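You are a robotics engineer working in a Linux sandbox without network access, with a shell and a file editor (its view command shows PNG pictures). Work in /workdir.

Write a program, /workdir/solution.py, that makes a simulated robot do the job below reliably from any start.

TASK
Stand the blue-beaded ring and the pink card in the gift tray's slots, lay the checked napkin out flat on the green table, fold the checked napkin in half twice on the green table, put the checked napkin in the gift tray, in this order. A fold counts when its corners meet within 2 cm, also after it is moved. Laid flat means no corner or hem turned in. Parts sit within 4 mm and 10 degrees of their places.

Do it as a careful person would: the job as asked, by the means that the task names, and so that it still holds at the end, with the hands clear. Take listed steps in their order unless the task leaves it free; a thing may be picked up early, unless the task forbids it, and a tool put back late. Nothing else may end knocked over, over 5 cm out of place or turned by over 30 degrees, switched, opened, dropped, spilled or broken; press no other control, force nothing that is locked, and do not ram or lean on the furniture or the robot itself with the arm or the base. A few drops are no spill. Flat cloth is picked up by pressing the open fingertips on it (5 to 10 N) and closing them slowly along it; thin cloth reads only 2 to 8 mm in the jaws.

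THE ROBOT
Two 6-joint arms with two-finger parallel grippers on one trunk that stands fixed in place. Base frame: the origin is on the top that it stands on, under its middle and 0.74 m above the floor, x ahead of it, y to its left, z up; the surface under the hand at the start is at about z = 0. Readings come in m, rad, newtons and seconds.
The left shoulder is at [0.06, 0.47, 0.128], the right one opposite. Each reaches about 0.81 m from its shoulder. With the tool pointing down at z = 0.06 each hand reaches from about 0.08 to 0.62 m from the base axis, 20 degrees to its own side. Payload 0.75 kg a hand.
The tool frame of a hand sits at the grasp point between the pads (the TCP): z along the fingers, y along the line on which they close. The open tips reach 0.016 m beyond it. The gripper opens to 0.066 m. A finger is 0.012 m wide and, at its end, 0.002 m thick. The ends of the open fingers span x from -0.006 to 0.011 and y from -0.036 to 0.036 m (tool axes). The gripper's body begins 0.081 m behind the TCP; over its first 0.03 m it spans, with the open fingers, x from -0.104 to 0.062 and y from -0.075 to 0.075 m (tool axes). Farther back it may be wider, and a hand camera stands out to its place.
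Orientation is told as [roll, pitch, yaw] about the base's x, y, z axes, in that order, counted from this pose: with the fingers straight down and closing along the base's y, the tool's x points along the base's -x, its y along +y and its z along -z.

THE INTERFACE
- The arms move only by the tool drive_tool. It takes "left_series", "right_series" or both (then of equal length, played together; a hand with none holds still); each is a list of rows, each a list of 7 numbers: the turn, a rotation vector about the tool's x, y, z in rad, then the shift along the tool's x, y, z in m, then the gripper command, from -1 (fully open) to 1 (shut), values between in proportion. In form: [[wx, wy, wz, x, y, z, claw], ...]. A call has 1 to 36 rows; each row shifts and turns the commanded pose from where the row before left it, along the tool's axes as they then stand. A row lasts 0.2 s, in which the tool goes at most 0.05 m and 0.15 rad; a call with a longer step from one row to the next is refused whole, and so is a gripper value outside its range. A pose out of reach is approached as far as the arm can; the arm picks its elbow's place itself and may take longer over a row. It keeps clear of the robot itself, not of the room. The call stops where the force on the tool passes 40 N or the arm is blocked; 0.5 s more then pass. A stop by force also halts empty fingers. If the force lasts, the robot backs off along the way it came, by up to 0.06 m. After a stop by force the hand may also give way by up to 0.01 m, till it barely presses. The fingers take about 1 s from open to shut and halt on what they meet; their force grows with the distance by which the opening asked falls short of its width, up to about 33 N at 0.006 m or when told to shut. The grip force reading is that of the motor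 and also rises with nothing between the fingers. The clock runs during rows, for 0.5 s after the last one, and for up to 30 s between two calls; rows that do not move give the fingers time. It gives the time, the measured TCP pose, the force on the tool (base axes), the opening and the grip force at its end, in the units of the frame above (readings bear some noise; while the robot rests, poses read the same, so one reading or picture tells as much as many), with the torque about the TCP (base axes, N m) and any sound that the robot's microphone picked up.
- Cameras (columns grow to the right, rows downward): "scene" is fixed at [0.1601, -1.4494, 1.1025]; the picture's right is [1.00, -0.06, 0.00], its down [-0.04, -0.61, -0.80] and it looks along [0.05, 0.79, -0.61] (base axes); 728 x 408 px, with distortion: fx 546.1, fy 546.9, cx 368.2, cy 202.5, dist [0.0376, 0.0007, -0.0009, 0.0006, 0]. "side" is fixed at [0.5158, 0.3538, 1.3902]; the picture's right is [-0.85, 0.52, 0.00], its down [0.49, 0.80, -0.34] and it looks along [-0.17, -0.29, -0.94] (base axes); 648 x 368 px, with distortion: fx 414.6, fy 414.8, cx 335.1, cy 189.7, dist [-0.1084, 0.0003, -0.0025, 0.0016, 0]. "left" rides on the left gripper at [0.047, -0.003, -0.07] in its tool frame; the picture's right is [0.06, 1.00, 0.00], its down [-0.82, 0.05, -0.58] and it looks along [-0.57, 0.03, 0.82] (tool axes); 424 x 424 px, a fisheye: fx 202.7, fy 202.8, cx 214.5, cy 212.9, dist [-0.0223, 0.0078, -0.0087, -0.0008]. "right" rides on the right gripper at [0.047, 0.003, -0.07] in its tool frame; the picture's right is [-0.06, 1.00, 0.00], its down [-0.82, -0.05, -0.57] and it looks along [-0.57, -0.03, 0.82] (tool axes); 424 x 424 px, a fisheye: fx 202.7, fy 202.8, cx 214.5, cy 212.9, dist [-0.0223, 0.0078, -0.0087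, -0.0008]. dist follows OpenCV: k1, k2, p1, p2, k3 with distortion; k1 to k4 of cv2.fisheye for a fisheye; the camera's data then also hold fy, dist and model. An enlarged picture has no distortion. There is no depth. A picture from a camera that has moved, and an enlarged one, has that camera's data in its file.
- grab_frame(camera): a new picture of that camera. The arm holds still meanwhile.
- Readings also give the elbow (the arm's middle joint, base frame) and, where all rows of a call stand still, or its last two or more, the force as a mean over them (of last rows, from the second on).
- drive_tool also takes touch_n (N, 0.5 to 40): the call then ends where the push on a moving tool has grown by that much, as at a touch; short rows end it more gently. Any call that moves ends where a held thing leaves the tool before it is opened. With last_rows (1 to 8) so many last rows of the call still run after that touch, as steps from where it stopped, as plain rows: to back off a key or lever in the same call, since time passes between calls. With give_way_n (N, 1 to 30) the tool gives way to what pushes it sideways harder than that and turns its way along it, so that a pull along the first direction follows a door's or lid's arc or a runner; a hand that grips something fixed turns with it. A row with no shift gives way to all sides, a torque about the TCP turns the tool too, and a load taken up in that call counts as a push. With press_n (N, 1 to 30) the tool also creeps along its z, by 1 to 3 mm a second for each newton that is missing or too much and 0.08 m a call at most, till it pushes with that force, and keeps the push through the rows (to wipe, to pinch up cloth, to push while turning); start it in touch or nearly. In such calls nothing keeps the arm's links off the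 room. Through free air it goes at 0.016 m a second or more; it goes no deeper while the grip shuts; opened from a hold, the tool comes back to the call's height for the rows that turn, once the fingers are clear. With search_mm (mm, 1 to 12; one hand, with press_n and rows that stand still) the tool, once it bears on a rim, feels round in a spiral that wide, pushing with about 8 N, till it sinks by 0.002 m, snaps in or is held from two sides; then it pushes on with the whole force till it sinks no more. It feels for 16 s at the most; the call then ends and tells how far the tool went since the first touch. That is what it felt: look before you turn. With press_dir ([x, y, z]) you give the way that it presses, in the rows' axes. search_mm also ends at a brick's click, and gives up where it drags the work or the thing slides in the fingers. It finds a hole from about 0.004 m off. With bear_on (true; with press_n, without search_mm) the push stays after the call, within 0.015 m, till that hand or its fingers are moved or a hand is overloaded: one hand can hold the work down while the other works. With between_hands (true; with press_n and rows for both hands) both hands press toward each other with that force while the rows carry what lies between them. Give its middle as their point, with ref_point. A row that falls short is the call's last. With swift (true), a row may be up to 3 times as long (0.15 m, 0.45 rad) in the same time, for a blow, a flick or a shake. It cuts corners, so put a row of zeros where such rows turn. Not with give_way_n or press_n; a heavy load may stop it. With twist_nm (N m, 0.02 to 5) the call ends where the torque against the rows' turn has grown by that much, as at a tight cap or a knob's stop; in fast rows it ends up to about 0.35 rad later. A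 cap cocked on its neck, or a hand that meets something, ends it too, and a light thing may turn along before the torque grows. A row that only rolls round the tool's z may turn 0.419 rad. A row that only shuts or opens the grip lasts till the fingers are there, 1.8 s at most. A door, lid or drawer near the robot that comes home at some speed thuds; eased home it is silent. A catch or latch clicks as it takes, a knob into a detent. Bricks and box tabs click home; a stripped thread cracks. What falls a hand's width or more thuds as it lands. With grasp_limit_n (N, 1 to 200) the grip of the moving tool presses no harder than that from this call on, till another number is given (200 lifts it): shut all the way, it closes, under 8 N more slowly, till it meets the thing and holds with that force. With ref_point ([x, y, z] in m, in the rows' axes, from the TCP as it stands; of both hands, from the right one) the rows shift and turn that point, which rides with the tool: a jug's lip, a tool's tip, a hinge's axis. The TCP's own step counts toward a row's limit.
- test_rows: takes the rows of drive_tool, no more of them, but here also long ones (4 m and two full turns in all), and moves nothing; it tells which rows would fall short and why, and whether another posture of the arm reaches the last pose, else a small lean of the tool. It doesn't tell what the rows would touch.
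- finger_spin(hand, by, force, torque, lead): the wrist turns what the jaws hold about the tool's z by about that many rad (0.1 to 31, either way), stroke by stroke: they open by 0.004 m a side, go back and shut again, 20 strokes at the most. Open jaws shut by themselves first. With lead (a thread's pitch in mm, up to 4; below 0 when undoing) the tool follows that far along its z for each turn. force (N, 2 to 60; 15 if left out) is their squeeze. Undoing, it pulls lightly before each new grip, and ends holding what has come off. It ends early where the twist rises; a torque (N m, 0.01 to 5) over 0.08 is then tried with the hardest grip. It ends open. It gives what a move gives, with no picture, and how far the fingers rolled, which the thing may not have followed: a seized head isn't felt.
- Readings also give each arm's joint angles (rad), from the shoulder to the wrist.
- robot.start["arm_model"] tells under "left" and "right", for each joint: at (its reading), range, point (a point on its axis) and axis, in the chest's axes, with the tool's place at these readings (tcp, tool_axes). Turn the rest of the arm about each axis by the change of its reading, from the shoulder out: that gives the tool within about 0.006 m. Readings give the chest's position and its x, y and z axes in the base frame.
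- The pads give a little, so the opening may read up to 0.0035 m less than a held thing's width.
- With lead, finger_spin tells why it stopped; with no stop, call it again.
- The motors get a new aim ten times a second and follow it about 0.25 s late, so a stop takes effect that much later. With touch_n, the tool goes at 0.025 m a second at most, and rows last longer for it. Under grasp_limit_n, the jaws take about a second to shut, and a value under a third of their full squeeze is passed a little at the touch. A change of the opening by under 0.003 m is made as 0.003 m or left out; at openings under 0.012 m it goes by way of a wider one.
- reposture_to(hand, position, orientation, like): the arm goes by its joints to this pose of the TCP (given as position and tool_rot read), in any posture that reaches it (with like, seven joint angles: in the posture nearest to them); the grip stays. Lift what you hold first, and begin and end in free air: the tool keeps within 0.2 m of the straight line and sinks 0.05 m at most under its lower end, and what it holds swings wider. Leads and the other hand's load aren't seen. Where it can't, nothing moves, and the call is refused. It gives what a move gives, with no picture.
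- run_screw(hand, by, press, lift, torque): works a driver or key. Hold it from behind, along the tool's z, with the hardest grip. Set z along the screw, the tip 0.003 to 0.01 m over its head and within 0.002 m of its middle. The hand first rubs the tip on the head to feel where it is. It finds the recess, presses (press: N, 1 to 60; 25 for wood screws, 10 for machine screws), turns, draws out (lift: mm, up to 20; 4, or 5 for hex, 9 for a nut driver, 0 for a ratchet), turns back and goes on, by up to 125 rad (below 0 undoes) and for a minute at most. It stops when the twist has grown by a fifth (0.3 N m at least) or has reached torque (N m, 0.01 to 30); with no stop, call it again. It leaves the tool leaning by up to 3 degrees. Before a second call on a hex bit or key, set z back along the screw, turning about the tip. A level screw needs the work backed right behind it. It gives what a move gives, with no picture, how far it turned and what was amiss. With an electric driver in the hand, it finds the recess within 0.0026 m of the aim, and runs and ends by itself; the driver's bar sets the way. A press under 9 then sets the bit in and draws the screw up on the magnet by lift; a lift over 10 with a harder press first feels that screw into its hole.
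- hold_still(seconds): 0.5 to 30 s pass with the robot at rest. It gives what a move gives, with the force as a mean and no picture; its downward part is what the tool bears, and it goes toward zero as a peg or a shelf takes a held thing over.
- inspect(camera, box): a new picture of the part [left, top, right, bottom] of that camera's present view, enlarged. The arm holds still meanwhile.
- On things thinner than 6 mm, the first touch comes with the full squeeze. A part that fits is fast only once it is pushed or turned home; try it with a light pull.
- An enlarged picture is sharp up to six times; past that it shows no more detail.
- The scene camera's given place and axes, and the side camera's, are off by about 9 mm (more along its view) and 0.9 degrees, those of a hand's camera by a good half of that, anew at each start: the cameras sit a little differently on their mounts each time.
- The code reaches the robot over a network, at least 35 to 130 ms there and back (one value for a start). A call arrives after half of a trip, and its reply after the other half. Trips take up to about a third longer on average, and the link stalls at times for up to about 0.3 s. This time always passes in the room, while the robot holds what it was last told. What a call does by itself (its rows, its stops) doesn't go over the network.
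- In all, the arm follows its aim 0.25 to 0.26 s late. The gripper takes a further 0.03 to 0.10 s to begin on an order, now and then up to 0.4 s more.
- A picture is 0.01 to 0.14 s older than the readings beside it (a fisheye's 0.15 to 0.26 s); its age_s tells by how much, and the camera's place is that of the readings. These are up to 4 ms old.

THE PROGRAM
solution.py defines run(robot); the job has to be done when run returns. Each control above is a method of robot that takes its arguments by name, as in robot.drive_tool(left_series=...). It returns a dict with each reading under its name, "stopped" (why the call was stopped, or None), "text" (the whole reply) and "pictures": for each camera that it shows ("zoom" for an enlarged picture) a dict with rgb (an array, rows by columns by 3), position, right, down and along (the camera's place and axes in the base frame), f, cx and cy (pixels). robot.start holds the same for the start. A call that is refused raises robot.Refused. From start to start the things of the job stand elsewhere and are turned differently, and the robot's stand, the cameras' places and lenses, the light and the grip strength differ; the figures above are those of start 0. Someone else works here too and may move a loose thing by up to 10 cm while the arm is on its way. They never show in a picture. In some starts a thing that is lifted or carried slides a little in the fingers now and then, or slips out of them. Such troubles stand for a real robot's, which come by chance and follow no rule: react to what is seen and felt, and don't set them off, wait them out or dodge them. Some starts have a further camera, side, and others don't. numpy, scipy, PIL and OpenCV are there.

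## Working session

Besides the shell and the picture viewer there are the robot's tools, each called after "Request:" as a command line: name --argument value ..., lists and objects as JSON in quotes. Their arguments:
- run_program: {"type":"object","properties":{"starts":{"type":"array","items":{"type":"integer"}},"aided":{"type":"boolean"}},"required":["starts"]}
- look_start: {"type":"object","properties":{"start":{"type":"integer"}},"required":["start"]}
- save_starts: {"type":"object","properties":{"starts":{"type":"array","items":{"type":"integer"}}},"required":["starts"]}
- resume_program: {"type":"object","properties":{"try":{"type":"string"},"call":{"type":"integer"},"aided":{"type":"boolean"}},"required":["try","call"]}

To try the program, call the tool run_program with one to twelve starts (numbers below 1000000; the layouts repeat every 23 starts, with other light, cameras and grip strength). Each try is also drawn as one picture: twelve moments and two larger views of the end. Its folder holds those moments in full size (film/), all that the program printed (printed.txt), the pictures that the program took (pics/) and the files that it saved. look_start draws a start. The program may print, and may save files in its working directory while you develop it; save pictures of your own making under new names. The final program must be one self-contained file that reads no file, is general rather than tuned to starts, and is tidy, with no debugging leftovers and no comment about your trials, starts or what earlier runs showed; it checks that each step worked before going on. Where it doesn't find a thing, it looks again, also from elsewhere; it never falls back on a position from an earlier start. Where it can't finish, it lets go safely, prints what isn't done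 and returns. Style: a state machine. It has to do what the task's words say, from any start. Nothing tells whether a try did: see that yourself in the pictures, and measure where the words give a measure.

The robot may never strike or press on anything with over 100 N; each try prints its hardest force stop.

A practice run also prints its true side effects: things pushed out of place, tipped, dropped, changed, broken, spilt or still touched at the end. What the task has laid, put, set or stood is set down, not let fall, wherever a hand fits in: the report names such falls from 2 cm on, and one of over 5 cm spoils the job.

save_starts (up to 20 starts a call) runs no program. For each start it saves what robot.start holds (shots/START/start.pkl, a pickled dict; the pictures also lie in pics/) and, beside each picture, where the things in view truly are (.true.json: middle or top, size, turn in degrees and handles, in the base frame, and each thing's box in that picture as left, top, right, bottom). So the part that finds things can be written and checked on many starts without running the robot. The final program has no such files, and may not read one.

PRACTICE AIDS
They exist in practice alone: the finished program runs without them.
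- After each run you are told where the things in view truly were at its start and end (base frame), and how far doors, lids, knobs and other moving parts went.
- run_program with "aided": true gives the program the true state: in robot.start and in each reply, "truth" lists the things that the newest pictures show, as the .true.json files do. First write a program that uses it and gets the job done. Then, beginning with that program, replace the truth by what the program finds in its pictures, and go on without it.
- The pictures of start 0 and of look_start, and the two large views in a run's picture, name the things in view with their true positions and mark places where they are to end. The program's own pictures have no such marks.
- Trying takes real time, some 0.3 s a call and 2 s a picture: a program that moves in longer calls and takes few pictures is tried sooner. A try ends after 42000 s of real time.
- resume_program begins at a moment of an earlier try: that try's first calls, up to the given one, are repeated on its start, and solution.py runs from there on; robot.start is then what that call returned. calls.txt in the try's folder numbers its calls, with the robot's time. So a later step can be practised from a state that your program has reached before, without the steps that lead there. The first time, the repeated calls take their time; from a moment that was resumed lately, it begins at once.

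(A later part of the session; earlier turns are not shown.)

```bash
cd /workdir && cat src/e_body.py src/f_map.py
```

```text
from d_calib import *

# ---------------------------------------------------------------------------- motion

ROW_SHIFT, ROW_TURN, ROWS = 0.038, 0.125, 36    # longest row that is planned, and rows in a call
CEILING = 0.075                                 # hands that travel keep above this
ARM_BASE = np.array([0.1, 0.08])                # radius and height of the room that an arm's base takes

Box = namedtuple("Box", "centre yaw size top")
Choice = namedtuple("Choice", "cost pose q")


def box_distance(box, points):
    local = (points - at_height(box.centre, 0)) @ rot(box.yaw * Z)
    return outside(np.abs(local) - [box.size[0] / 2, box.size[1] / 2, box.top])


class Room:
    """What the arms have to keep clear of. Walls may rise from the table's far and left edges."""

    def __init__(self, shoulders):
        self.shoulders = shoulders
        self.table = np.array([0.0, 0.72, 0.57, 0.07, 0.6])
        self.frames, self.homes = {}, {}    # of the loose things: where they are, and where they were first grasped
        self.boxes = {"mast": Box(-0.02 * X, 0.0, (0.09, 0.045), 1.0),
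                      "mast's foot": Box(np.zeros(3), 0.0, (0.1, 0.1), 0.1)}

    def distance(self, points, skip=()):
        """How far points are from the walls and the things on the table."""
        gaps = [self.table[1 + k] - 0.005 - points @ heading(self.table[0] + k * np.pi / 2) for k in (0, 1)]
        gaps += [drum_distance(shoulder, ARM_BASE, points) for shoulder in self.shoulders]
        return np.min(gaps + [box_distance(box, points) for name, box in self.boxes.items() if name not in skip], axis=0)

    def on_table(self, points):
        """How far points are inside the table's edges."""
        return np.min([self.table[1 + k] - points @ heading(self.table[0] + k * np.pi / 2) for k in range(4)], axis=0)

    def clearance(self, balls, floor=0.0, skip=()):
        """Least gap of an arm's balls to the room; its fingers may touch the table, but no raised floor."""
        centres, radii = balls
        above = (centres[:, 2] - radii - floor)[:None if floor else Arm.SOLID]
        return min((self.distance(centres, skip) - radii).min(), above.min())


def gap_between(balls, others):
    return (norm(balls[0][:, None] - others[0]) - balls[1][:, None] - others[1]).min()


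class Body:
    """Moves both arms by poses that the hands truly are to have, and takes pictures."""

    def __init__(self, robot):
        self.robot = robot
        self.left, self.right = self.arms = [Arm(robot.start, name) for name in ("left", "right")]
        self.room = Room([arm.shoulder for arm in self.arms])
        self.greens = {}

    def other(self, arm):
        return self.right if arm is self.left else self.left

    def note(self, reply):
        for arm in self.arms:
            arm.read(reply)
        return reply

    def synchronise(self, arm):
        """Make the arm's commanded pose known, by sending it to where it is."""
        p, R = arm.reading
        turn = Rotation.from_matrix(R @ DOWN).as_euler("xyz")
        arm.take_reading_as_command()
        self.note(self.robot.reposture_to(hand=arm.name, position=(p - R @ TIP).tolist(),
                                          orientation=turn.tolist(), like=np.insert(arm.q, 2, 0.0).tolist()))

    def clearance(self, postures, floor=0.0, skip=()):
        """Least gap of the arms at these joint angles to the room and to the other arm."""
        balls = {arm: arm.balls(postures.get(arm, arm.goal)) for arm in self.arms}
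        gaps = [self.room.clearance(balls[arm], floor, skip) for arm in postures]
        return min(gaps if "arms" in skip else gaps + [gap_between(*balls.values()) - 0.01])

    def ranked(self, arm, poses, costs=None, skip=()):
        """Those poses that the arm has reach and room for, with their cost and joint angles, easiest first."""
        choices = []
        for pose, cost in zip(poses, np.zeros(len(poses)) if costs is None else costs):
            q = arm.solve(pose)
            room = -1 if q is None else self.room.clearance(arm.balls(q), skip=skip)
            if room > 0.003:
                cost += (np.exp(-room / 0.015) + np.exp(-arm.margin(q) / 0.15) + 0.5 * (1 + pose.R[2, 2])
                         + 0.05 * norm(q - arm.goal) + 0.03 * q[5] ** 2)
                choices.append(Choice(cost, pose, q))
        return sorted(choices, key=lambda choice: choice.cost)

    def play(self, tracks, free=True, **options):
        """Run tracks, each a list of joint angles and openings; a short one waits at its end."""
        series = {arm: [] for arm in tracks}
        for i in range(max(len(track) for track in tracks.values())):
            steps = {arm: (arm.command, *arm.order(*track[min(i, len(track) - 1)])) for arm, track in tracks.items()}
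            parts = max(rows_between(old, new, 0.047, 0.145) for old, new, _ in steps.values())
            for arm, (old, new, claw) in steps.items():
                poses = [blend(old, new, k / parts) for k in range(parts + 1)]
                series[arm] += [drive_row(a, b, claw) for a, b in zip(poses, poses[1:])]
        for first in range(0, max(map(len, series.values())), ROWS):
            reply = self.note(self.robot.drive_tool(
                **{arm.name + "_series": rows[first:first + ROWS] for arm, rows in series.items()}, **options))
            if reply["stopped"] or "approached as far as" in reply["text"]:
                for arm in tracks:
                    arm.push = np.zeros(3)
                    arm.berth += 0.005 * ("the robot's body" in reply["text"])
                    self.synchronise(arm)
                why = reply["stopped"] or "a row fell short"
                raise Lost(why) if "left the tool" in why else Stopped(why)
        for arm in tracks if free else ():
            arm.learn()

    def plan(self, paths, starts, step=ROW_SHIFT, skip=()):
        """Joint angles, row by row, that take the hands in straight lines through equally long lists of poses."""
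        corners = {arm: [arm.pose_at(starts[arm])] + list(path) for arm, path in paths.items()}
        least = min(0.0, self.clearance(starts, skip=skip) - 0.002)
        rows = [starts]
        for k in range(min(map(len, paths.values()))):
            count = max(rows_between(*corner[k:k + 2], step, ROW_TURN) for corner in corners.values())
            for t in np.arange(1, count + 1) / count:
                poses = {arm: blend(*corner[k:k + 2], t) for arm, corner in corners.items()}
                rows.append({arm: arm.solve(pose, rows[-1][arm]) for arm, pose in poses.items()})
                if any(q is None for q in rows[-1].values()) or self.clearance(rows[-1], skip=skip) < least:
                    raise NoWay(f"no way through {[pose.p.round(2).tolist() for pose in poses.values()]}")
        return {arm: [row[arm] for row in rows[1:]] for arm in paths}

    def run(self, plans, widths=None, rest=0, **options):
        self.play({arm: [(q, (widths or {}).get(arm, arm.width)) for q in plan + plan[-1:] * rest]
                   for arm, plan in plans.items()}, **options)

    def follow(self, paths, step=ROW_SHIFT, skip=(), **options):
        self.run(self.plan(paths, {arm: arm.goal for arm in paths}, step, skip), **options)

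    def move(self, poses, **options):
        self.follow({arm: [pose] for arm, pose in poses.items()}, **options)

    def swing(self, stops):
        """Joint angles, row by row, that pass through these postures with each joint at an even pace."""
        rows = []
        for a, b in zip(stops, stops[1:]):
            ways = [[arm.pose_at(q) for q in np.linspace(a[arm], b[arm], 7)] for arm in a]
            pace = max(max(norm(v.p - u.p) / ROW_SHIFT, norm(rotvec(v.R @ u.R.T)) / ROW_TURN)
                       for way in ways for u, v in zip(way, way[1:]))
            count = max(1, int(np.ceil(6 * pace)))
            rows += [{arm: a[arm] + (b[arm] - a[arm]) * (i + 1) / count for arm in a} for i in range(count)]
        return rows

    def detours(self, starts, ends):
        """Lists of postures to pass through, the simplest first."""
        def raised(postures, by, apart):
            found = {arm: arm.solve(arm.upright(pose.p + by * Z + apart * arm.side * Y, yaw_of(pose.R)), q)
                     for arm, q in postures.items() for pose in [arm.pose_at(q)]}
            return {arm: postures[arm] if q is None else q for arm, q in found.items()}

        yield []
        lifts = [(raised(starts, *way), raised(ends, *way)) for way in ((0.06, 0), (0.06, 0.1), (0.15, 0))]
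        for first, last in lifts:
            yield from ([first], [last], [first, last])
            for arm in starts if len(starts) > 1 else ():
                yield [first, {**first, arm: last[arm]}, last]
        aside = {arm: np.r_[arm.parked[:5], (starts[arm][5] + ends[arm][5]) / 2] for arm in starts}
        for (first, _), (_, last) in itertools.product(lifts[1:], repeat=2):
            for arm in starts:
                yield [first, {**first, arm: aside[arm]}, {**last, arm: aside[arm]}, last]
            yield [first, aside, last]
        rng = np.random.default_rng(0)
        for _ in range(60):
            via = {arm: (first[arm] + last[arm]) / 2 + rng.normal(0, 0.35, 6) * [1, 1, 1, 0.5, 1, 1] for arm in starts}
            if all(arm.margin(q) > 0 for arm, q in via.items()):
                yield from ([via], [first, via, last])

    def travel(self, postures, widths=None, rest=1, skip=()):
        """Take the arms to these joint angles by a way that is well clear of everything."""
        starts = {arm: arm.goal for arm in postures}
        at_start, at_end = (self.clearance(stop, CEILING, skip) - 0.003 for stop in (starts, postures))
        for vias in self.detours(starts, postures):
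            rows = self.swing([starts, *vias, postures])
            if all(self.clearance(row, CEILING, skip) > min(0.02, at_start + 0.003 * i,
                                                            at_end + 0.003 * (len(rows) - 1 - i))
                   for i, row in enumerate(rows)):
                return self.run({arm: [row[arm] for row in rows] for arm in postures}, widths, rest)
        raise NoWay("no free way for the arms")

    def alone(self, arm, q):
        """Postures for this arm at q, with the other one out of the way."""
        return {arm: q, self.other(arm): self.other(arm).parked}

    def settle(self, poses, tolerance=0.001, tries=3, skip=()):
        """Move in free air, and correct till the fingertips are within a tolerance."""
        for _ in range(tries):
            poses = {arm: pose for arm, pose in poses.items() if norm(arm.pose.p - pose.p) > tolerance}
            if poses:
                self.move(poses, rest=1, skip=skip)

    def bear_down(self, arms, force):
        """From just above, lower the fingertips till they sink no more, and press with this force."""
        for arm in arms:
            arm.push = -force * Z
        for _ in range(10):
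            heights = {arm: arm.pose.p[2] for arm in arms}
            self.play({arm: [(arm.goal, arm.width)] * 2 for arm in arms}, free=False)
            arms = [arm for arm in arms if heights[arm] - arm.pose.p[2] > 0.0008]
            if not arms:
                return
            for arm in arms:
                sunk = shifted(arm.chain(arm.goal)[0], (arm.pose.p[2] - heights[arm]) * Z)
                arm.goal = arm.invert(sunk, arm.goal)[0]
        raise Trouble("the fingertips found nothing to bear on")

    def grip(self, widths, pace=None, **options):
        """Set the openings; with a pace, by about so much in each row."""
        count = 1 if pace is None else max(1, int(max(abs(w - arm.width) for arm, w in widths.items()) / pace))
        self.play({arm: [(arm.goal + 0.0003 * ((count - 1 - i) % 2), arm.width + (w - arm.width) * (i + 1) / count)
                         for i in range(count)] for arm, w in widths.items()}, free=False, **options)

    def look(self, arm):
        data = self.robot.grab_frame(camera=arm.name)["pictures"][arm.name]
        return Picture(arm, data, self.greens.get(arm))

    def zoom(self, arm, point, radius):
        """An enlarged picture of a ball around a point."""
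        view = View(self.robot.start["pictures"][arm.name], arm.camera_at(arm.q))
        half = view.focal[0] * min(np.arctan2(radius, norm(point - view.p)), 0.64)
        box = np.clip(view.project(point) + [[-half], [half]], 0, 2 * view.centre.min())
        data = self.robot.inspect(camera=arm.name, box=[int(v) for v in box.ravel()])["pictures"]["zoom"]
        return Picture(arm, data, self.greens.get(arm))


# Tips' x, y (toward the arm's own side) and z, the tool's yaw (inward) and lean, and the lean's bearing.
SURVEY = {"left": [(0.38, 0.33, 0.24, 0.3, 0.0, 0.3), (0.33, 0.34, 0.18, -0.9, 0.0, 0.0),
                   (0.36, 0.25, 0.16, 0.9, -0.3, 0.9), (0.30, 0.22, 0.20, 2.3, -0.1, 0.9),
                   (0.24, 0.12, 0.17, 2.6, 0.2, 2.0), (0.33, 0.00, 0.20, 1.5, 0.35, 1.2),
                   (0.42, -0.08, 0.15, 1.3, 0.75, 1.0), (0.27, -0.12, 0.16, 1.0, 0.7, 1.2)],
          "right": [(0.36, 0.16, 0.22, 0.9, 0.3, 0.9), (0.27, 0.14, 0.17, 2.4, 0.0, 0.9),
                    (0.26, 0.36, 0.24, 0.0, -0.2, 0.5), (0.38, 0.30, 0.14, -0.7, 0.0, 0.0),
                    (0.31, 0.32, 0.17, 0.9, -0.35, 0.6), (0.45, 0.36, 0.19, 0.1, -0.1, 0.3),
                    (0.33, 0.42, 0.20, -1.4, 0.2, -0.8), (0.42, 0.42, 0.13, 2.0, 0.3, 1.5)]}


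def survey(body, higher):
    """Pictures of the table from a round of postures, raised by so much."""
    pictures = []
    for stop in zip(*(SURVEY[arm.name] for arm in body.arms)):
        postures = {}
        for arm, (x, y, z, yaw, lean, toward) in zip(body.arms, stop):
            postures[arm] = arm.solve(Pose(np.array([x, arm.side * y, z + higher]),
                                           attitude(-arm.side * yaw, lean, -arm.side * toward)))
        body.travel(postures, widths=dict.fromkeys(body.arms, OPEN))
        pictures += [body.look(arm) for arm in body.arms]
    return pictures
from f_things import *

# ---------------------------------------------------------------------------- the napkin, seen from above

SIDE = 0.34                 # of the napkin
BITE = 0.046                # the jaws' opening for a pinch

Corner = namedtuple("Corner", "index p outward angle true")
Grip = namedtuple("Grip", "p across")       # where to pinch, and the bearing along which the jaws close
# Corners, lengths of the sides, how far the outline strays from the sides, and how far it stays from each corner.
Quad = namedtuple("Quad", "corners sides strays cuts")
Hem = namedtuple("Hem", "merit grips inward length lengthwise")         # lengthwise grips close along the hem


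def checks(image, mask):
    """For each cell a number whose angle is four times that of the checks, and whose size is up to one."""
    def blur(values, width, order=0):
        return ndimage.gaussian_filter(values.astype(np.float32), width, order)

    image = (image - blur(image * mask, 5) / np.maximum(blur(mask, 5), 1e-3)) * mask
    saddle = blur(image, 2, (0, 2)) - blur(image, 2, (2, 0)) + 2j * blur(image, 2, (1, 1))
    return mask * saddle ** 2 / np.maximum(blur(np.abs(saddle) ** 2, 4), 1e-4)


def fit_line(points):
    """A point on the line through these points, and its direction from the first toward the last."""
    direction = np.linalg.svd(points - points.mean(0), full_matrices=False)[2][0]
    return points.mean(0), direction * np.sign(direction @ (points[-1] - points[0]))


def crossing(first, second):
    (a, u), (b, v) = first, second
    return a + u * np.cross(b - a, v)[2] / np.cross(u, v)[2]


class TopView:
    """The napkin as several pictures show it, laid onto a grid at the height of a level."""

    CELL = 0.002

    def __init__(self, pictures, room, level=0.002, centre=(0.37, 0.02), size=(0.8, 1.25)):
        self.origin = at_height(np.asarray(centre[:2]) - np.asarray(size) / 2, level)
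        points = self.points(np.moveaxis(np.indices((np.array(size) / self.CELL).astype(int))[::-1], 0, -1))
        total, cloth, weave = (np.zeros(points.shape[:2], kind) for kind in (float, float, complex))
        bed = box_distance(room.boxes["bed"], points) < 0.005
        self.rgb = np.zeros(points.shape)  # dev
        for picture in pictures:
            view = picture.view()
            pixels = view.project(points)
            blue, red = sample(picture.blue, pixels), sample(picture.red, pixels)
            free = in_sight(picture, points) & (sample(picture.light, pixels) > 0.25)
            weight = np.minimum(ndimage.distance_transform_edt(free) / 10, 1) ** 2
            weight *= (view.p[2] / norm(points - view.p)) ** 4 / norm(points - view.p) ** 2
            share = np.clip((red + 0.5 * blue) / 0.195, 0, 1) * (blue > red)
            share[bed] = ndimage.binary_closing(blue - red > 0.25, np.ones((9, 9)))[bed]
            total += weight
            cloth += weight * share
            weave += weight * checks(blue - red, ndimage.binary_erosion(free & (share > 0.5)))
            self.rgb += weight[..., None] * np.stack([sample(picture.rgb[..., k], pixels) for k in range(3)], -1)  # dev
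        seen = total > 0.02
        total = np.maximum(total, 1e-9)
        self.rgb /= total[..., None]  # dev
        self.share, self.weave = cloth / total, weave / total
        self.bare = ndimage.binary_dilation(seen & (self.share < 0.5), iterations=3) * 1.0
        cloth = ndimage.binary_opening(seen & (room.distance(points, ["bed"]) > 0) & (self.share >= 0.5))
        found = blobs(ndimage.binary_fill_holes(cloth), 500)
        if not found:
            raise Unseen("the napkin is not in view")
        self.mask = max(found, key=lambda blob: np.abs(self.weave[blob]).sum())
        self.depth = (ndimage.distance_transform_edt(self.mask) - 0.5) * self.CELL
        self.cloth = self.points(pixels_of(self.mask))
        self.area, self.middle = len(self.cloth) * self.CELL ** 2, self.cloth.mean(0)
        self.outline = self.trace()

    def points(self, cells):
        return self.origin + self.CELL * np.concatenate([cells[..., ::-1], 0 * cells[..., :1]], -1)

    def cells(self, points):
        return (np.asarray(points) - self.origin)[..., 1::-1] / self.CELL

    def trace(self):
        """Points round the napkin, a cell apart and counter-clockwise."""
        fine = cv2.resize(ndimage.gaussian_filter(self.mask.astype(np.float32), 0.7), None, fx=3, fy=3) > 0.5
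        contour = max(cv2.findContours(fine.astype(np.uint8), cv2.RETR_EXTERNAL, cv2.CHAIN_APPROX_NONE)[0], key=len)
        points = ndimage.gaussian_filter1d(self.points((contour[:, 0] - 1) / 3), 2, axis=0, mode="wrap")
        along = np.r_[0, np.cumsum(norm(np.diff(points, axis=0)))]
        return np.array([np.interp(np.arange(0, along[-1], self.CELL), along, c) for c in points.T]).T

    def at(self, index):
        return self.outline[np.asarray(index) % len(self.outline)]

    def grain(self, point, radius=0.018):
        """Bearing of the checks round a point, up to quarter turns, and how plain it is."""
        weave = self.weave[self.mask][norm(self.cloth - point) < radius]
        return -np.angle(weave.sum()) / 4, abs(weave.sum()) / max(np.abs(weave).sum(), 1e-9)

    def corners(self, span=13):
        """The outline's convex corners; true ones are square, with both sides along the checks."""
        index = np.arange(len(self.outline))
        back, on = (unit(self.at(index + k * span) - self.at(index + k * 2)) for k in (-1, 1))
        turn = np.arctan2(np.cross(-back, on)[:, 2], (-back * on).sum(1))
        corners = []
        for i in np.flatnonzero((turn > 0.5) & (turn == ndimage.maximum_filter1d(turn, span, mode="wrap"))):
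            sides = [fit_line(self.at(i + k * np.arange(3, span + 1))) for k in (-1, 1)]
            p, inward = crossing(*sides), unit(sides[0][1] + sides[1][1])
            p = p if norm(p - self.at(i)) < 0.008 else self.at(i)
            angle = np.arccos(np.clip(sides[0][1] @ sides[1][1], -1, 1))
            grain, plain = self.grain(p + 0.025 * inward)
            askew = abs(wrap(bearing(inward) + np.pi / 4 - grain, np.pi / 2))
            square = np.exp(-((angle - 1.52) / 0.35) ** 2 - (askew / 0.3) ** 2) * min(1, 0.4 + plain)
            pointed = 0.6 * np.clip((1.3 - angle) / 0.3, 0, 1)
            if sample(self.bare, self.cells(self.at(i + np.arange(-span, span + 1)))).min() > 0.5:
                corners.append(Corner(i, p, -inward, angle, max(square, pointed)))
        return corners

    def has_room(self, grip):
        """Whether both open fingertips would stand on the cloth."""
        tips = [grip.p + a * (BITE / 2 + 0.003) * heading(grip.across) + b * 0.006 * heading(grip.across + np.pi / 2)
                for a in (1, -1) for b in (1, -1)]
        return sample(self.depth, self.cells(tips)).min() > 0.003

    def grip_at(self, indices, lengthwise):
        """The first grip across or along the outline, at one of these places, that has room."""
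        sense = np.sign(indices[-1] - indices[0])
        for i in indices:
            along = fit_line(self.at(i + sense * np.arange(-4, 13)))[1]
            inward = sense * np.cross(Z, along)
            grip = Grip(self.at(i) + 0.013 * inward, bearing(along)) if lengthwise else Grip(
                self.at(i) + (BITE / 2 + 0.009) * inward, bearing(inward))
            if self.has_room(grip):
                return grip
        return None

    def straight_run(self, corner, sense, corners):
        """The places of the outline from a corner on, for as long as it runs about straight."""
        run = corner.index + sense * np.arange(int(1.06 * SIDE / self.CELL))
        for end in range(20, len(run)):
            points = self.at(run[:end]) - corner.p
            if np.abs(np.cross(unit(points[-1]), points)[:, 2]).max() > 0.008 + 0.04 * norm(points[-1]):
                break
        last = [(k, other) for other in corners for k in range(max(20, end - 20), min(end + 5, len(run)))
                if (run[k] - other.index) % len(self.outline) == 0]
        return (run[:last[0][0] + 1], last[0][1].true) if last else (run[:end - 8], 0.0)

    def hems(self):
        """Straight stretches of the outline to spread the napkin by, the likeliest whole hems first."""
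        corners, hems = self.corners(), []
        for corner, sense in itertools.product(corners, (1, -1)):
            run, true = self.straight_run(corner, sense, corners)
            a, b = self.at(run[[0, -1]])
            length = norm(b - a)
            if length < 0.12:
                continue
            inward = sense * np.cross(Z, unit(b - a))
            grains = [self.grain(p + 0.014 * inward, 0.015)[0] for p in self.at(run[6:-6:8])]
            along = np.mean(np.abs(wrap(np.array(grains) - bearing(b - a), np.pi / 2)) < 0.3)
            merit = length / SIDE * (0.4 + along) + 0.5 * (corner.true + true) - 0.1 * inward[0]
            for lengthwise, least, reach in ((False, 0.1, 0.016), (True, 0.16, 0.034)):
                grips = [self.grip_at(ends[4:len(run) // 2], lengthwise) for ends in (run, run[::-1])]
                if None not in grips and norm(grips[0].p - grips[1].p) > least:
                    short = sum(max(abs((grip.p - end) @ unit(b - a)) - reach, 0) for grip, end in zip(grips, (a, b)))
                    hems.append(Hem(merit - 6 * short + 3 * lengthwise * (length - 0.24), grips, inward, length, lengthwise))
        return sorted(hems, key=lambda hem: -hem.merit)

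    def quad(self):
        """Straight sides fitted to the outline."""
        corners = np.c_[cv2.boxPoints(cv2.minAreaRect(self.outline[:, :2].astype(np.float32))), [self.origin[2]] * 4]
        for _ in range(3):
            along = unit(np.roll(corners, -1, 0) - corners)
            off = np.abs(np.cross(along, self.outline[:, None] - corners)[..., 2])
            apart = norm(self.outline[:, None] - corners)
            inner = apart.min(1) > 0.012 + 1.4 * apart.min(0).clip(0, 0.03)[apart.argmin(1)]
            points = [self.outline[inner & (off.argmin(1) == k)] for k in range(4)]
            if min(map(len, points)) < 10:
                return Quad(corners, np.zeros(4), 1.0, np.ones(4))
            sides = [fit_line(side) for side in points]
            corners = np.array([crossing(sides[k - 1], sides[k]) for k in range(4)])
        return Quad(corners, norm(np.roll(corners, -1, 0) - corners), off.min(1)[inner].max(),
                    norm(self.outline[:, None] - corners).min(0))

    def across(self, facing):
        """The middles of the side that about faces a way, and of the side opposite."""
        corners = self.quad().corners
        middles = (corners + np.roll(corners, -1, 0)) / 2
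        k = np.argmax(unit(middles - corners.mean(0)) @ facing)
        return middles[k], middles[k - 2]
```

```bash
cd /workdir && cat src/h_parts.py
```

```text
from g_cloth import *

# ---------------------------------------------------------------------------- handling the rigid things

FOOT = 0.078                    # length of the ring's and the card's lower edge
SLOT_LIP, SLOT_FLOOR = 0.025, 0.013

# A hand's pose in a thing's frame, with the opening beforehand and the width that is held.
Grasp = namedtuple("Grasp", "awkward pose opening width")
# A thing's place in the room, its shape, its height with all on it, its edges, how it may lie, and its grasps.
Item = namedtuple("Item", "place shape top edges spread grasps")
# A thing in a hand: its name, its frame in the hand's, balls round it, and the grasp.
Cargo = namedtuple("Cargo", "name held balls grasp")


def grasps_across(height, depths, opening, width, offsets=(0.0,), askews=(0.0,)):
    """Grasps that close across a thing's length at a height, with the fingertips so much deeper; handiest first."""
    grasps = []
    for lean, depth, offset, askew, turn in itertools.product(np.arange(-12, 13) * 0.075, depths, offsets, askews, (0, np.pi)):
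        R = attitude(turn + askew, lean)
        if offset * R[0, 2] < 0.015:
            awkward = 4 * lean ** 2 + 0.5 * lean + 4 * abs(askew) + 40 * abs(offset) + 80 * (depths[0] - depth)
            grasps.append(Grasp(awkward, Pose(offset * X + height * Z + depth * R[:, 2], R), opening, width))
    return sorted(grasps, key=lambda grasp: grasp.awkward)


def grasps_of_posts():
    """Grasps of the two large beads of either post, from aslant, that pass under the medallion."""
    grasps = []
    for rank, (outward, lean) in enumerate(np.radians([(45, 50), (40, 46), (40, 56), (55, 53)])):
        for side, face, turn in itertools.product((1, -1), (1, -1), (0, np.pi)):
            toward = -face * (np.pi / 2 + side * outward)
            R = attitude(toward + turn, lean, toward)
            grasps.append(Grasp(0.3 * rank + 0.1 * turn, Pose([side * 0.035, 0, 0.042] + 0.005 * R[:, 2], R), 0.028, 0.018))
    return sorted(grasps, key=lambda grasp: grasp.awkward)


def fallen_ring_edges(picture, camera):
    return bead_edges(picture, camera) + ring_edges(picture, camera)[:int(camera[2] > RING.top + 0.02)]


STAND_GRASPS = grasps_across(0.017, [0.008], 0.044, 0.031, offsets=(0.0, 0.03, -0.03))
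ITEMS = {"ring": Item("ring", RING, RING.top, ring_edges, STANDING,
                      grasps_across(0.0625, [0.026, 0.012], OPEN, 0.058, askews=(0, 0.25, -0.25, 0.45, -0.45))),
         "fallen ring": Item("ring", RING._replace(size=(0.088, 0.08)), 0.06, fallen_ring_edges, LOOSE, grasps_of_posts()),
         "cornered ring": Item("ring", RING, RING.top, ring_edges, STANDING, grasps_of_posts()),
         "card": Item("stand", STAND, CARD_TOP, wood_edges(STAND), STANDING,
                      grasps_across(0.05, [0.018, 0.006], 0.02, 0.001, offsets=(0.0, 0.025, -0.025))),
         "full stand": Item("stand", STAND, CARD_TOP, wood_edges(STAND), STANDING, STAND_GRASPS),
         "stand": Item("stand", STAND, STAND.top, wood_edges(STAND), STANDING, STAND_GRASPS),
         "block": Item("block", BLOCK, BLOCK.top, wood_edges(BLOCK), STANDING,
                       grasps_across(0.018, [0.008], 0.052, 0.037, offsets=(0.0, 0.03, -0.03)))}


def look_at(body, arm, target, toward, distance=0.17):
    """A list with a picture of the table round a point, the fingers leaning about toward a bearing; or an empty one."""
    poses, costs = [], []
    for lean, way, turn in itertools.product((0.1, 0.4, 0.7), np.arange(0, 6, np.pi / 4), (0, 1.2, -1.2)):
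        R = attitude(bearing(target - arm.shoulder) + turn, lean, way)
        poses.append(Pose(at_height(target, 0.04) - R @ [arm.mount.p[0], 0, distance], R))
        costs.append(3 * norm(lean * heading(way) - 0.35 * heading(toward)))
    for choice in body.ranked(arm, poses, costs)[:4]:
        try:
            body.travel(body.alone(arm, choice.q), widths=None if arm.cargo else {arm: OPEN})
            return [body.look(arm)]
        except NoWay:
            continue
    return []


def find_tray(body, tray):
    """The tray's x, y and yaw, from looks at where it was and round there."""
    pictures = []
    for shift, toward in ((0 * X, 0.0), (0 * X, 2.5), (0.08 * Y, -1.5), (-0.08 * Y, 1.0), (0.08 * X, 0.5)):
        pictures += look_at(body, body.right, at_height(tray, 0) + shift, toward, 0.24)
        for guess in (tray, guess_tray(pictures)) if len(pictures) > 1 else ():
            seen, agreeing = (None, 0) if guess is None else fit_tray(pictures, guess)
            LOG('tray', seen, agreeing)
            if agreeing > 0.4:
                return seen
    raise Unseen("the tray is nowhere to be seen")


def spot(room, name, pictures, centre, side):
    """A thing's frame in a square round a point, as these pictures show it; or None."""
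    if name == "fallen ring":
        return spot_fallen_ring(pictures, room)
    search, item = Search(pictures, room, centre, side), ITEMS[name]
    if name == "ring":
        box = search.ring()
    elif name in ("card", "full stand"):
        box = search.stand()
    else:
        box = search.empty(item.shape, [box for key, box in room.boxes.items() if key in {"stand", "block"} - {item.place}])
    return box and frame_of(box)


def has_fallen(frame):
    return frame.R[2, 2] < 0.9


def note_place(room, name, frame):
    item = ITEMS["fallen ring" if name.endswith("ring") and has_fallen(frame) else name.replace("fallen ", "")]
    middle = frame.p + frame.R[:, 2] * item.shape.top / 2
    room.frames[item.place] = frame
    room.boxes[item.place] = Box(at_height(middle, 0), bearing(frame.R[:, 0]), item.shape.size, item.top + max(frame.p[2], 0))


def nearest_arm(body, point):
    return min(body.arms, key=lambda arm: norm(point - arm.shoulder))


def confirm(body, name, frame):
    """A thing's frame as a look from close by shows it, or None if it isn't about there."""
    arm = nearest_arm(body, frame.p)
    if not look_at(body, arm, frame.p, bearing(frame.p - arm.shoulder), 0.14):
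        return frame
    seen = measure(body, arm, name, frame, (0.01, 0.01, 0.008, 0.05, 0.08, 0.1) if name.endswith("ring") else None)
    if seen is None or has_fallen(seen) or box_distance(body.room.boxes["slots"], at_height(seen.p, 0)) < 0:
        return seen
    return level(seen, 0.0)


def find(body, name, near):
    """Find a thing by looking round a point in widening circles."""
    room, pictures = body.room, []
    places = [near + radius * heading(angle) for radius, angles in ((0, (0, 0)), (0.12, (0, 2, 4)), (0.3, range(6)))
              for angle in angles]
    for k, place in enumerate(place for place in places if room.on_table(place) > 0.03):
        arm = nearest_arm(body, place)
        pictures += look_at(body, arm, place, bearing(place - arm.shoulder) + 1.5 * (-1) ** k)
        for kind in [name] + ["fallen ring"] * (name == "ring") if len(pictures) > 1 else ():
            frame = spot(room, kind, pictures, near, 0.4 if k < 4 else 0.8)
            frame = frame and confirm(body, kind, frame)
            if frame and name != "ring" and ITEMS[name].place in room.frames:
                frame = max(both_ways(frame), key=lambda way: way.R[:, 0] @ room.frames[ITEMS[name].place].R[:, 0])
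            if frame:
                return note_place(room, name, frame)
    raise Unseen(f"the {name} is nowhere to be seen")


def level(frame, z):
    return Pose(at_height(frame.p, z), rot(bearing(frame.R[:, 0]) * Z))


def both_ways(frame, lift=0.0):
    return [compose(frame, Pose(lift * Z, rot(turn * Z))) for turn in (0, np.pi)]


def best_fit(picture, frame, edges, spread, slides=False):
    """Like refine; for a thing that may have slid in the fingers, also from where it may have slid to."""
    best = refine(picture, frame, edges, spread)
    for x, z in itertools.product((0, 0.012, -0.012), (-0.006, -0.02)) if slides else ():
        if best[1] < 0.7:
            best = max(best, refine(picture, shifted(frame, frame.R @ [x, 0, z]), edges, spread), key=lambda fit: fit[1])
    return best


def measure(body, arm, name, frame, spread=None):
    """A thing's frame as a close look shows it, or None if it isn't about there."""
    item = ITEMS[name]
    picture = body.zoom(arm, frame.p + frame.R[:, 2] * (item.top - 0.02 if name == "fallen ring" else item.shape.top - 0.01), 0.065)
    seen, agreeing = best_fit(picture, frame, item.edges, spread or item.spread, slides=arm.cargo is not None)
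    LOG('fit', picture, name, seen, agreeing, frame)
    return seen if agreeing > (0.27 if name == "full stand" else 0.42) else None


def cargo_of(name, grasp, frame_in_hand):
    """A thing in the hand. The card is given by its stand's frame, and lies flat between the pads."""
    held = frame_in_hand
    if name == "card":
        up, across = unit(held.R[:, 2] * [1, 0, 1]), np.sign(held.R[1, 1]) * Y
        held = Pose(held.p * [1, 0, 1] + CARD_FOOT * up, np.array([np.cross(across, up), across, up]).T)
    ring = name.endswith("ring")
    length, radius, foot = (0.092, 0.011, 0) if ring else (FOOT + 0.004, 0.008, 0) if name == "card" else (0.108, 0.018, -0.004)
    top = RING.top if ring else ITEMS[name].top
    balls = np.array([[x, 0, z, radius] for x in np.linspace(radius - length / 2, length / 2 - radius, 5)
                      for z in np.linspace(foot + radius, max(top - radius, foot + radius), 4)] + [[0, 0, 0.062, 0.03]] * ring)
    return Cargo(name, held, np.c_[held.p + balls[:, :3] @ held.R.T, balls[:, 3]], grasp)


def clear_of(name, frame, pose):
    """How far a hand has to draw back from a grasp till its fingertips are above the thing."""
    return (ITEMS[name].top + max(frame.p[2], 0) + 0.002 - pose.p[2]) / -pose.R[2, 2]


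def plan_carry(body, arm, start, goals, gap=0.0, skip=()):
    """Joint angles that carry the cargo from a posture to one of these frames, as low as the way allows.

    Frames near the first one are preferred, and the hand has to be able to draw back from there."""
    name, origin = arm.cargo.name, arm.pose_at(start)
    loose = [*skip, "napkin", "bed", "slots", ITEMS[name].place]
    ends = body.ranked(arm, [compose(goal, inverse(arm.cargo.held)) for goal in goals],
                       [100 * norm(goal.p - goals[0].p) for goal in goals], ["napkin", ITEMS[name].place])
    ends = [end for _, end, _ in ends[:20]
            if body.ranked(arm, [backed(end, clear_of(name, compose(end, arm.cargo.held), end) + 0.015)], skip=loose)]
    skip = [*skip] if name == "card" else [*skip, ITEMS[name].place]
    for rise, aside, end in itertools.product((0.016, 0.04, 0.065, 0.1), (0, 0.06, -0.06, 0.13, -0.13), ends[:5]):
        z = max(origin.p[2] + rise, end.p[2])
        first, last = Pose(at_height(origin.p, z), origin.R), Pose(at_height(end.p, z), end.R)
        middle = shifted(blend(first, last, 0.5), aside * np.cross(Z, unit(last.p - first.p)))
        try:
            up = body.plan({arm: [first]}, {arm: start}, 0.008, loose)[arm]
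            if body.clearance({arm: up[-1]}, skip=skip) < gap:
                continue
            over = body.plan({arm: [middle, last]}, {arm: up[-1]}, 0.025, skip)[arm]
            if min(body.clearance({arm: q}, skip=skip) for q in over) > gap:
                return up + over + body.plan({arm: [end]}, {arm: over[-1]}, 0.008, loose)[arm]
        except NoWay:
            continue
    raise NoWay(f"no free way to carry the {name}")


def choose_grasp(body, arm, name, goals):
    """The handiest grasp by which a hand can take a thing, and carry it to one of its goals if it has any; or None."""
    item, frame, width = ITEMS[name], body.room.frames[ITEMS[name].place], arm.width
    skip, choices = [item.place, "napkin", "bed"], []
    try:
        for grasp in item.grasps:
            pose, arm.width = compose(frame, grasp.pose), grasp.opening
            if sum(choice.cost < grasp.awkward for choice in choices) > 3 or pose.R[2, 2] > -0.55:
                continue
            here = [body.ranked(arm, [backed(pose, by)], skip=skip) for by in (0, clear_of(name, frame, pose) + 0.025)]
            there = all(here) and body.ranked(arm, [compose(goal, grasp.pose) for goal in goals or [frame]],
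                                              [100 * norm(goal.p - goals[0].p) for goal in goals] or None, skip)
            if there:
                choices.append(Choice(grasp.awkward + here[0][0].cost + there[0].cost, grasp, here[0][0].q))
        for _, grasp, q in sorted(choices, key=lambda choice: choice.cost)[:5]:
            arm.width, arm.cargo = grasp.width, cargo_of(name, grasp, inverse(grasp.pose))
            try:
                if not goals or plan_carry(body, arm, q, goals, 0.005, ["arms"]):
                    return grasp
            except NoWay:
                continue
        return None
    finally:
        arm.width, arm.cargo = width, None


def take(body, arm, name, grasp):
    """Close in on a thing, measuring it on the way, and grasp it."""
    item, room = ITEMS[name], body.room
    frame, skip = room.frames[item.place], [item.place, "napkin", "bed"]
    clear = clear_of(name, frame, compose(frame, grasp.pose))
    above = arm.solve(backed(compose(frame, grasp.pose), clear + 0.025))
    body.travel(body.alone(arm, above), widths={arm: grasp.opening})
    for stops, step in (([clear + 0.012, clear], 0.006), ([0.0], 0.008)):
        frame = measure(body, arm, name, frame)
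        if frame is None:
            raise Trouble(f"the {name} is not where it was")
        note_place(room, name, frame)
        body.follow({arm: [backed(compose(frame, grasp.pose), by) for by in stops]}, step=step, rest=1, skip=skip)
    LOG('at', arm, compose(inverse(compose(frame, grasp.pose)), arm.pose))
    body.grip({arm: max(grasp.width - 0.016, 0.0)})
    LOG('gripped', arm)
    frame = -0.009 < arm.gap - grasp.width < 0.002 and measure(body, arm, name, frame, LOOSE if item.place == "ring" else None)
    if not frame:
        body.grip({arm: grasp.opening})
        body.move({arm: backed(arm.aim, clear + 0.025)}, step=0.015, skip=skip)
        raise Trouble(f"the grasp of the {name} missed")
    note_place(room, "stand" if name == "card" else name, frame)
    room.homes.setdefault(item.place, level(frame, 0.0))
    arm.cargo = cargo_of(name, grasp._replace(width=arm.gap), compose(inverse(arm.pose), frame))


def check_cargo(body, arm):
    """Measure anew how the cargo sits in the hand."""
    name, held, _, grasp = arm.cargo
    seen = measure(body, arm, name, compose(arm.pose, held), LOOSE)
    if seen is None:
        raise Trouble(f"the {name} is not in the hand as it was grasped")
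    arm.cargo = cargo_of(name, grasp, compose(inverse(arm.pose), seen))


def carry(body, arm, goals):
    plan = plan_carry(body, arm, arm.goal, goals)
    if arm.cargo.name != "card":
        body.room.boxes.pop(ITEMS[arm.cargo.name].place, None)
    body.run({arm: plan}, rest=1)


def let_go(body, arm):
    """Open the jaws, draw back and note where the cargo stands; returns its frame.

    The ring tips over easily, so the open jaws are first centred over its foot."""
    name, held, _, grasp = arm.cargo
    frame, skip = compose(arm.pose, held), [ITEMS[name].place, "napkin", "bed", "slots"]
    arm.cargo = None
    if name != "card":
        note_place(body.room, name, frame)
    body.grip({arm: grasp.opening}, pace=0.004)
    arm.push = np.zeros(3)
    seen = name == "ring" and measure(body, arm, name, frame, LOOSE)
    if seen:
        frame, across = seen, arm.pose.R[:, 1]
        off = (seen.p + RIM[0, 2] * Z - arm.pose.p) @ across
        LOG('centre', off)
        body.settle({arm: shifted(arm.pose, off * across)}, 0.0012, 2, skip)
    body.move({arm: backed(arm.aim, clear_of(name.replace("fallen ", ""), frame, arm.aim) + 0.025)},
              step=0.008, rest=1, skip=skip)
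    return frame


def put_down(body, arm):
    """Stand the cargo on the table right below."""
    name, held = arm.cargo.name, arm.cargo.held
    frame = compose(arm.aim, held)
    body.follow({arm: [compose(level(frame, z), inverse(held)) for z in (0.008, 0.002)]},
                step=0.004, free=False, skip=["napkin"])
    body.bear_down([arm], 3)
    LOG('down', arm, compose(arm.pose, held))
    note_place(body.room, name, level(let_go(body, arm), 0.0))


def bring(body, arm, name, goals):
    """Move a thing to one of its goals; tells whether this hand can."""
    if arm.cargo is None:
        grasp = choose_grasp(body, arm, name, goals)
        if grasp is None:
            return False
        take(body, arm, name, grasp)
    carry(body, arm, goals)
    check_cargo(body, arm)
    put_down(body, arm)
    return True


def nudge_path(body, arm, frame, push, inward):
    """Poses of the shut fingers, in the stand's frame, that push its end on one side of the middle; or None."""
    along, skip, starts, costs = np.sign(push) * X, ["stand", "napkin"], [], []
    for off, yaw, lean, aside in itertools.product((0.005, 0.0), (np.pi / 2, -np.pi / 2), (0.45, 0.6, 0.75), (0.7, 1.0, 1.6)):
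        R = attitude(yaw, lean, bearing(along + aside * inward))
        leading = 0.005 * np.sign(R[:, 0] @ along) * R[:, 0]
        starts.append(compose(frame, Pose(0.012 * Z - (STAND.size[0] / 2 + 0.016) * along + off * inward - leading, R)))
        costs.append(-1000 * off)
    for _, start, q in body.ranked(arm, starts, costs, skip):
        last = shifted(start, push * frame.R[:, 0])
        path = [backed(start, 0.09), start, shifted(last, 0.012 * frame.R @ along), last, backed(last, 0.09)]
        try:
            rows = body.plan({arm: path}, {arm: q}, 0.02, skip + ["arms"])[arm]
        except NoWay:
            continue
        if all(arm.margin(row) > 0.04 and body.room.clearance(arm.balls(row), skip=skip) > 0.003 for row in rows):
            return [compose(inverse(frame), pose) for pose in path]
    return None


def plan_nudge(body, arm):
    """The lengthwise push, veering from the arm's base, after which the stand is surest to be within a grasp."""
    room, frame, width, options = body.room, body.room.frames["stand"], arm.width, []
    inward = np.sign((arm.shoulder - frame.p) @ frame.R[:, 1]) * Y
    for push in (0.05, -0.05, 0.07, -0.07, 0.09, -0.09, 0.03, -0.03):
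        outcomes = [compose(frame, Pose(0.9 * push * X - 0.01 * veer * abs(push) * inward, rot(-veer * push * inward[1] * Z)))
                    for veer in (0.0, 2.0, 4.0)]
        arm.width, graspable = 0.0, 0
        path = nudge_path(body, arm, frame, push, inward)
        for outcome in outcomes if path else ():
            note_place(room, "full stand", outcome)
            corners = rectangle(outcome.p, bearing(outcome.R[:, 0]), STAND.size, 0.0)
            if room.distance(corners, ["stand", "napkin"]).min() > 0.005:
                graspable += choose_grasp(body, arm, "full stand", []) is not None
        options.append((graspable - 5 * abs(push), push, path))
        if graspable == 3:
            break
    arm.width = width
    note_place(room, "full stand", frame)
    merit, push, path = max(options, key=lambda option: option[0])
    if merit < 0:
        raise Trouble("the card is out of reach")
    return push, path


def nudge_stand(body, arm):
    """Push the stand out from beside an arm's base."""
    room = body.room
    note_place(room, "full stand", confirm(body, "full stand", room.frames["stand"]) or room.frames["stand"])
    push, path = plan_nudge(body, arm)
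    body.travel(body.alone(arm, arm.solve(compose(room.frames["stand"], path[0]))), widths={arm: 0.0})
    frame = measure(body, arm, "full stand", room.frames["stand"])
    if frame is None:
        raise Trouble("the stand is not where it was")
    frame = level(frame, 0.0)
    room.homes.setdefault("stand", frame)
    body.follow({arm: [compose(frame, pose) for pose in path]}, step=0.008, free=False, skip=["stand", "napkin"])
    note_place(room, "full stand", shifted(frame, push * frame.R[:, 0]))
    find(body, "full stand", room.frames["stand"].p)


def places_near(frame):
    """Frames just above the table, at this one and then a little off it."""
    return [shifted(frame, 0.012 * Z)] + [
        Pose(frame.p + radius * heading(angle) + 0.012 * Z, rot(turn * Z) @ frame.R)
        for radius, turn in ((0.012, 0), (0.024, 0), (0.028, 0.25), (0.028, -0.25), (0.034, 0), (0.038, 0.25), (0.038, -0.25))
        for angle in np.arange(8) * np.pi / 4]


def hand_over_places(room, name):
    """Frames just above free table between the hands."""
    places = [np.array([x, y, 0.0]) for x in (0.26, 0.21, 0.31, 0.36) for y in (-0.01, -0.06)]
    place = max(places, key=lambda p: min(room.distance(p, [ITEMS[name].place]), 0.12) - 0.1 * norm(p - places[0]))
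    return [Pose(place + 0.012 * Z, rot(yaw * Z)) for yaw in np.arange(0, 6.2, np.pi / 4)]


def places_aside(room, frame):
    """Frames just above free table, near a block's and clear of the work with the napkin."""
    points = grid((0.3, 0.3), (0.6, 0.5), 0.0)[::10, ::10].reshape(-1, 3)
    goals = []
    for turn in (0, np.pi / 4, -np.pi / 4, np.pi / 2):
        yaw = bearing(frame.R[:, 0]) + turn
        corners = points[:, None] + rectangle((0, 0), yaw, BLOCK.size, 0.0)
        corners = np.concatenate([corners, (corners + np.roll(corners, 1, 1)) / 2], 1)
        room_left = np.minimum(box_distance(WORK, corners) + 0.015, room.distance(corners, ["block"])).min(1)
        cost = norm(points - frame.p) + 10 * np.maximum(0.035 - room_left, 0) + 0.03 * abs(turn)
        goals += [(cost[i], Pose(points[i] + 0.012 * Z, rot(yaw * Z))) for i in np.argsort(cost)[:3]]
    return [goal for _, goal in sorted(goals, key=lambda goal: goal[0])]


# ---------------------------------------------------------------------------- the tray's slots


def insert(body, arm, slot):
    """Sweep one end of the cargo down into the slot and against the slot's end, right it and lower it.

    Tells whether it came to rest on the slot's floor; if not, it is lifted out again."""
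    held = max(both_ways(arm.cargo.held), key=lambda way: (arm.pose.R @ way.R[:, 0]) @ slot.R[:, 0])

    def pose(along, z, tilt):
        corner = Pose(np.array([FOOT / 2 + along, 0, z]), rot(tilt * Y))
        return compose(compose(compose(slot, corner), Pose(-FOOT / 2 * X, np.eye(3))), inverse(held))

    def state(tag):  # dev
        LOG('slot', arm, tag, compose(inverse(slot), compose(compose(arm.pose, held), Pose(FOOT / 2 * X, np.eye(3)))))

    skip, tilt, dip = ["slots", "bed", ITEMS[arm.cargo.name].place], 0.12, SLOT_LIP - 0.005
    body.follow({arm: [pose(-0.03, 0.042, tilt), pose(-0.026, 0.034, tilt)]}, step=0.005, rest=1, skip=skip)
    body.settle({arm: pose(-0.023, 0.033, tilt)}, tries=2, skip=skip)
    state('hover')  # dev
    body.follow({arm: [pose(-0.007, SLOT_LIP - 0.002, tilt), pose(0.0025, dip, tilt)]}, step=0.002, free=False, skip=skip)
    state('slid')  # dev
    body.follow({arm: [pose(0.0025, dip, t) for t in np.linspace(tilt, 0, 7)[1:]] + [pose(0.0025, dip - 0.003, 0.0)]},
                step=0.002, free=False, skip=skip)
    body.move({arm: pose(0.0, SLOT_FLOOR + 0.001, 0.0)}, step=0.002, free=False, skip=skip)
    body.bear_down([arm], 2)
    state('home')  # dev
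    if compose(arm.pose, held).p[2] < (SLOT_FLOOR + SLOT_LIP) / 2:
        return True
    arm.push = np.zeros(3)
    body.move({arm: pose(0.0, 0.046, 0.0)}, step=0.005, rest=1, skip=skip)
    return False


def measure_slot(body, arm, name, slot):
    """The slot's frame as the hand that holds its part sees it."""
    beside = at_height(slot.p - compose(arm.pose, arm.cargo.held).p, 0)
    picture = body.zoom(arm, slot.p + 0.03 * Z + beside, 0.05)
    seen, agreeing = refine(picture, slot, slot_edges(name), (0.005, 0.005, 0.001, 1e-4, 1e-4, 0.02), arm.load)
    LOG('fit', picture, 'slot', seen, agreeing, slot)
    if agreeing < 0.25:
        raise Trouble(f"the {name}'s slot is not where it was")
    return Pose(at_height(seen.p, 0), seen.R) if agreeing > 0.45 else slot


def slot_in(body, arm, name, slot):
    """Stand a part in its slot. Returns the slot's frame as seen, or None if this hand can't take the part."""
    if arm.cargo is None:
        grasp = choose_grasp(body, arm, name, both_ways(slot, 0.046))
        if grasp is None:
            return None
        take(body, arm, name, grasp)
    short = -0.03 * np.sign(arm.cargo.held.R[0, 0]) * X * (name == "ring")
    carry(body, arm, [compose(frame, Pose(short, np.eye(3))) for frame in both_ways(slot, 0.046)])
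    if name == "ring":
        check_cargo(body, arm)
    slot = measure_slot(body, arm, name, slot)
    if not insert(body, arm, slot):
        raise Trouble(f"the {name} did not go home in its slot")
    let_go(body, arm)
    if name == "card":
        body.room.boxes["card"] = Box(slot.p, bearing(slot.R[:, 0]), (FOOT, 0.01), SLOT_FLOOR + CARD_SIZE[1])
    return slot


def is_seated(frame, slot):
    middle = compose(inverse(slot), compose(frame, Pose(0.034 * Z, np.eye(3))))
    off = np.abs(middle.p - (SLOT_FLOOR + 0.034) * Z)
    return (off < [0.007, 0.006, 0.0055]).all() and min(abs(middle.R[0, 0]), middle.R[2, 2]) > 0.99


def card_in_slot(body, arm, slot):
    """The card's frame as seen from over the napkin's bed, or None if it isn't about in its slot."""
    across = np.cross(slot.R[:, 0], Z)
    choices = body.ranked(arm, [Pose(slot.p - 0.07 * across + 0.11 * Z, attitude(bearing(across), lean)) for lean in (0, 0.2, 0.4)])
    body.travel(body.alone(arm, choices[0].q), widths={arm: OPEN})
    picture = body.zoom(arm, slot.p + 0.05 * Z, 0.07)
    seen, agreeing = refine(picture, shifted(slot, SLOT_FLOOR * Z), card_edges, (0.005, 0.002, 0.005, 0.05, 0.08, 0.03))
    LOG('fit', picture, 'card', seen, agreeing, shifted(slot, SLOT_FLOOR * Z))
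    return seen if agreeing > 0.45 else None


def retake_card(body, arm, seen):
    """Grasp the card that stands askew in its slot."""
    grasp, skip = ITEMS["card"].grasps[0], ["card", "slots"]
    middle = compose(seen, Pose(0.032 * Z, np.eye(3))).p
    choices = body.ranked(arm, [Pose(middle, attitude(bearing(way.R[:, 0]))) for way in both_ways(seen)], skip=skip)
    if not choices:
        raise NoWay("the card is out of reach")
    body.travel(body.alone(arm, arm.solve(backed(choices[0].pose, 0.06))), widths={arm: grasp.opening})
    body.move({arm: choices[0].pose}, step=0.008, rest=1, skip=skip)
    body.grip({arm: 0.0})
    del body.room.boxes["card"]
    arm.cargo = cargo_of("card", grasp, compose(inverse(arm.pose), shifted(seen, -CARD_FOOT * seen.R[:, 2])))
```

```bash
cd /workdir && for s in 48 51 52 46; do echo "=== $s"; awk '/state card/{p=1} p{print}' runs/062_start$s/out.txt | cut -c1-200 | head -32; done
```

```text
=== 48
=== 51
=== 52
=== 46
```

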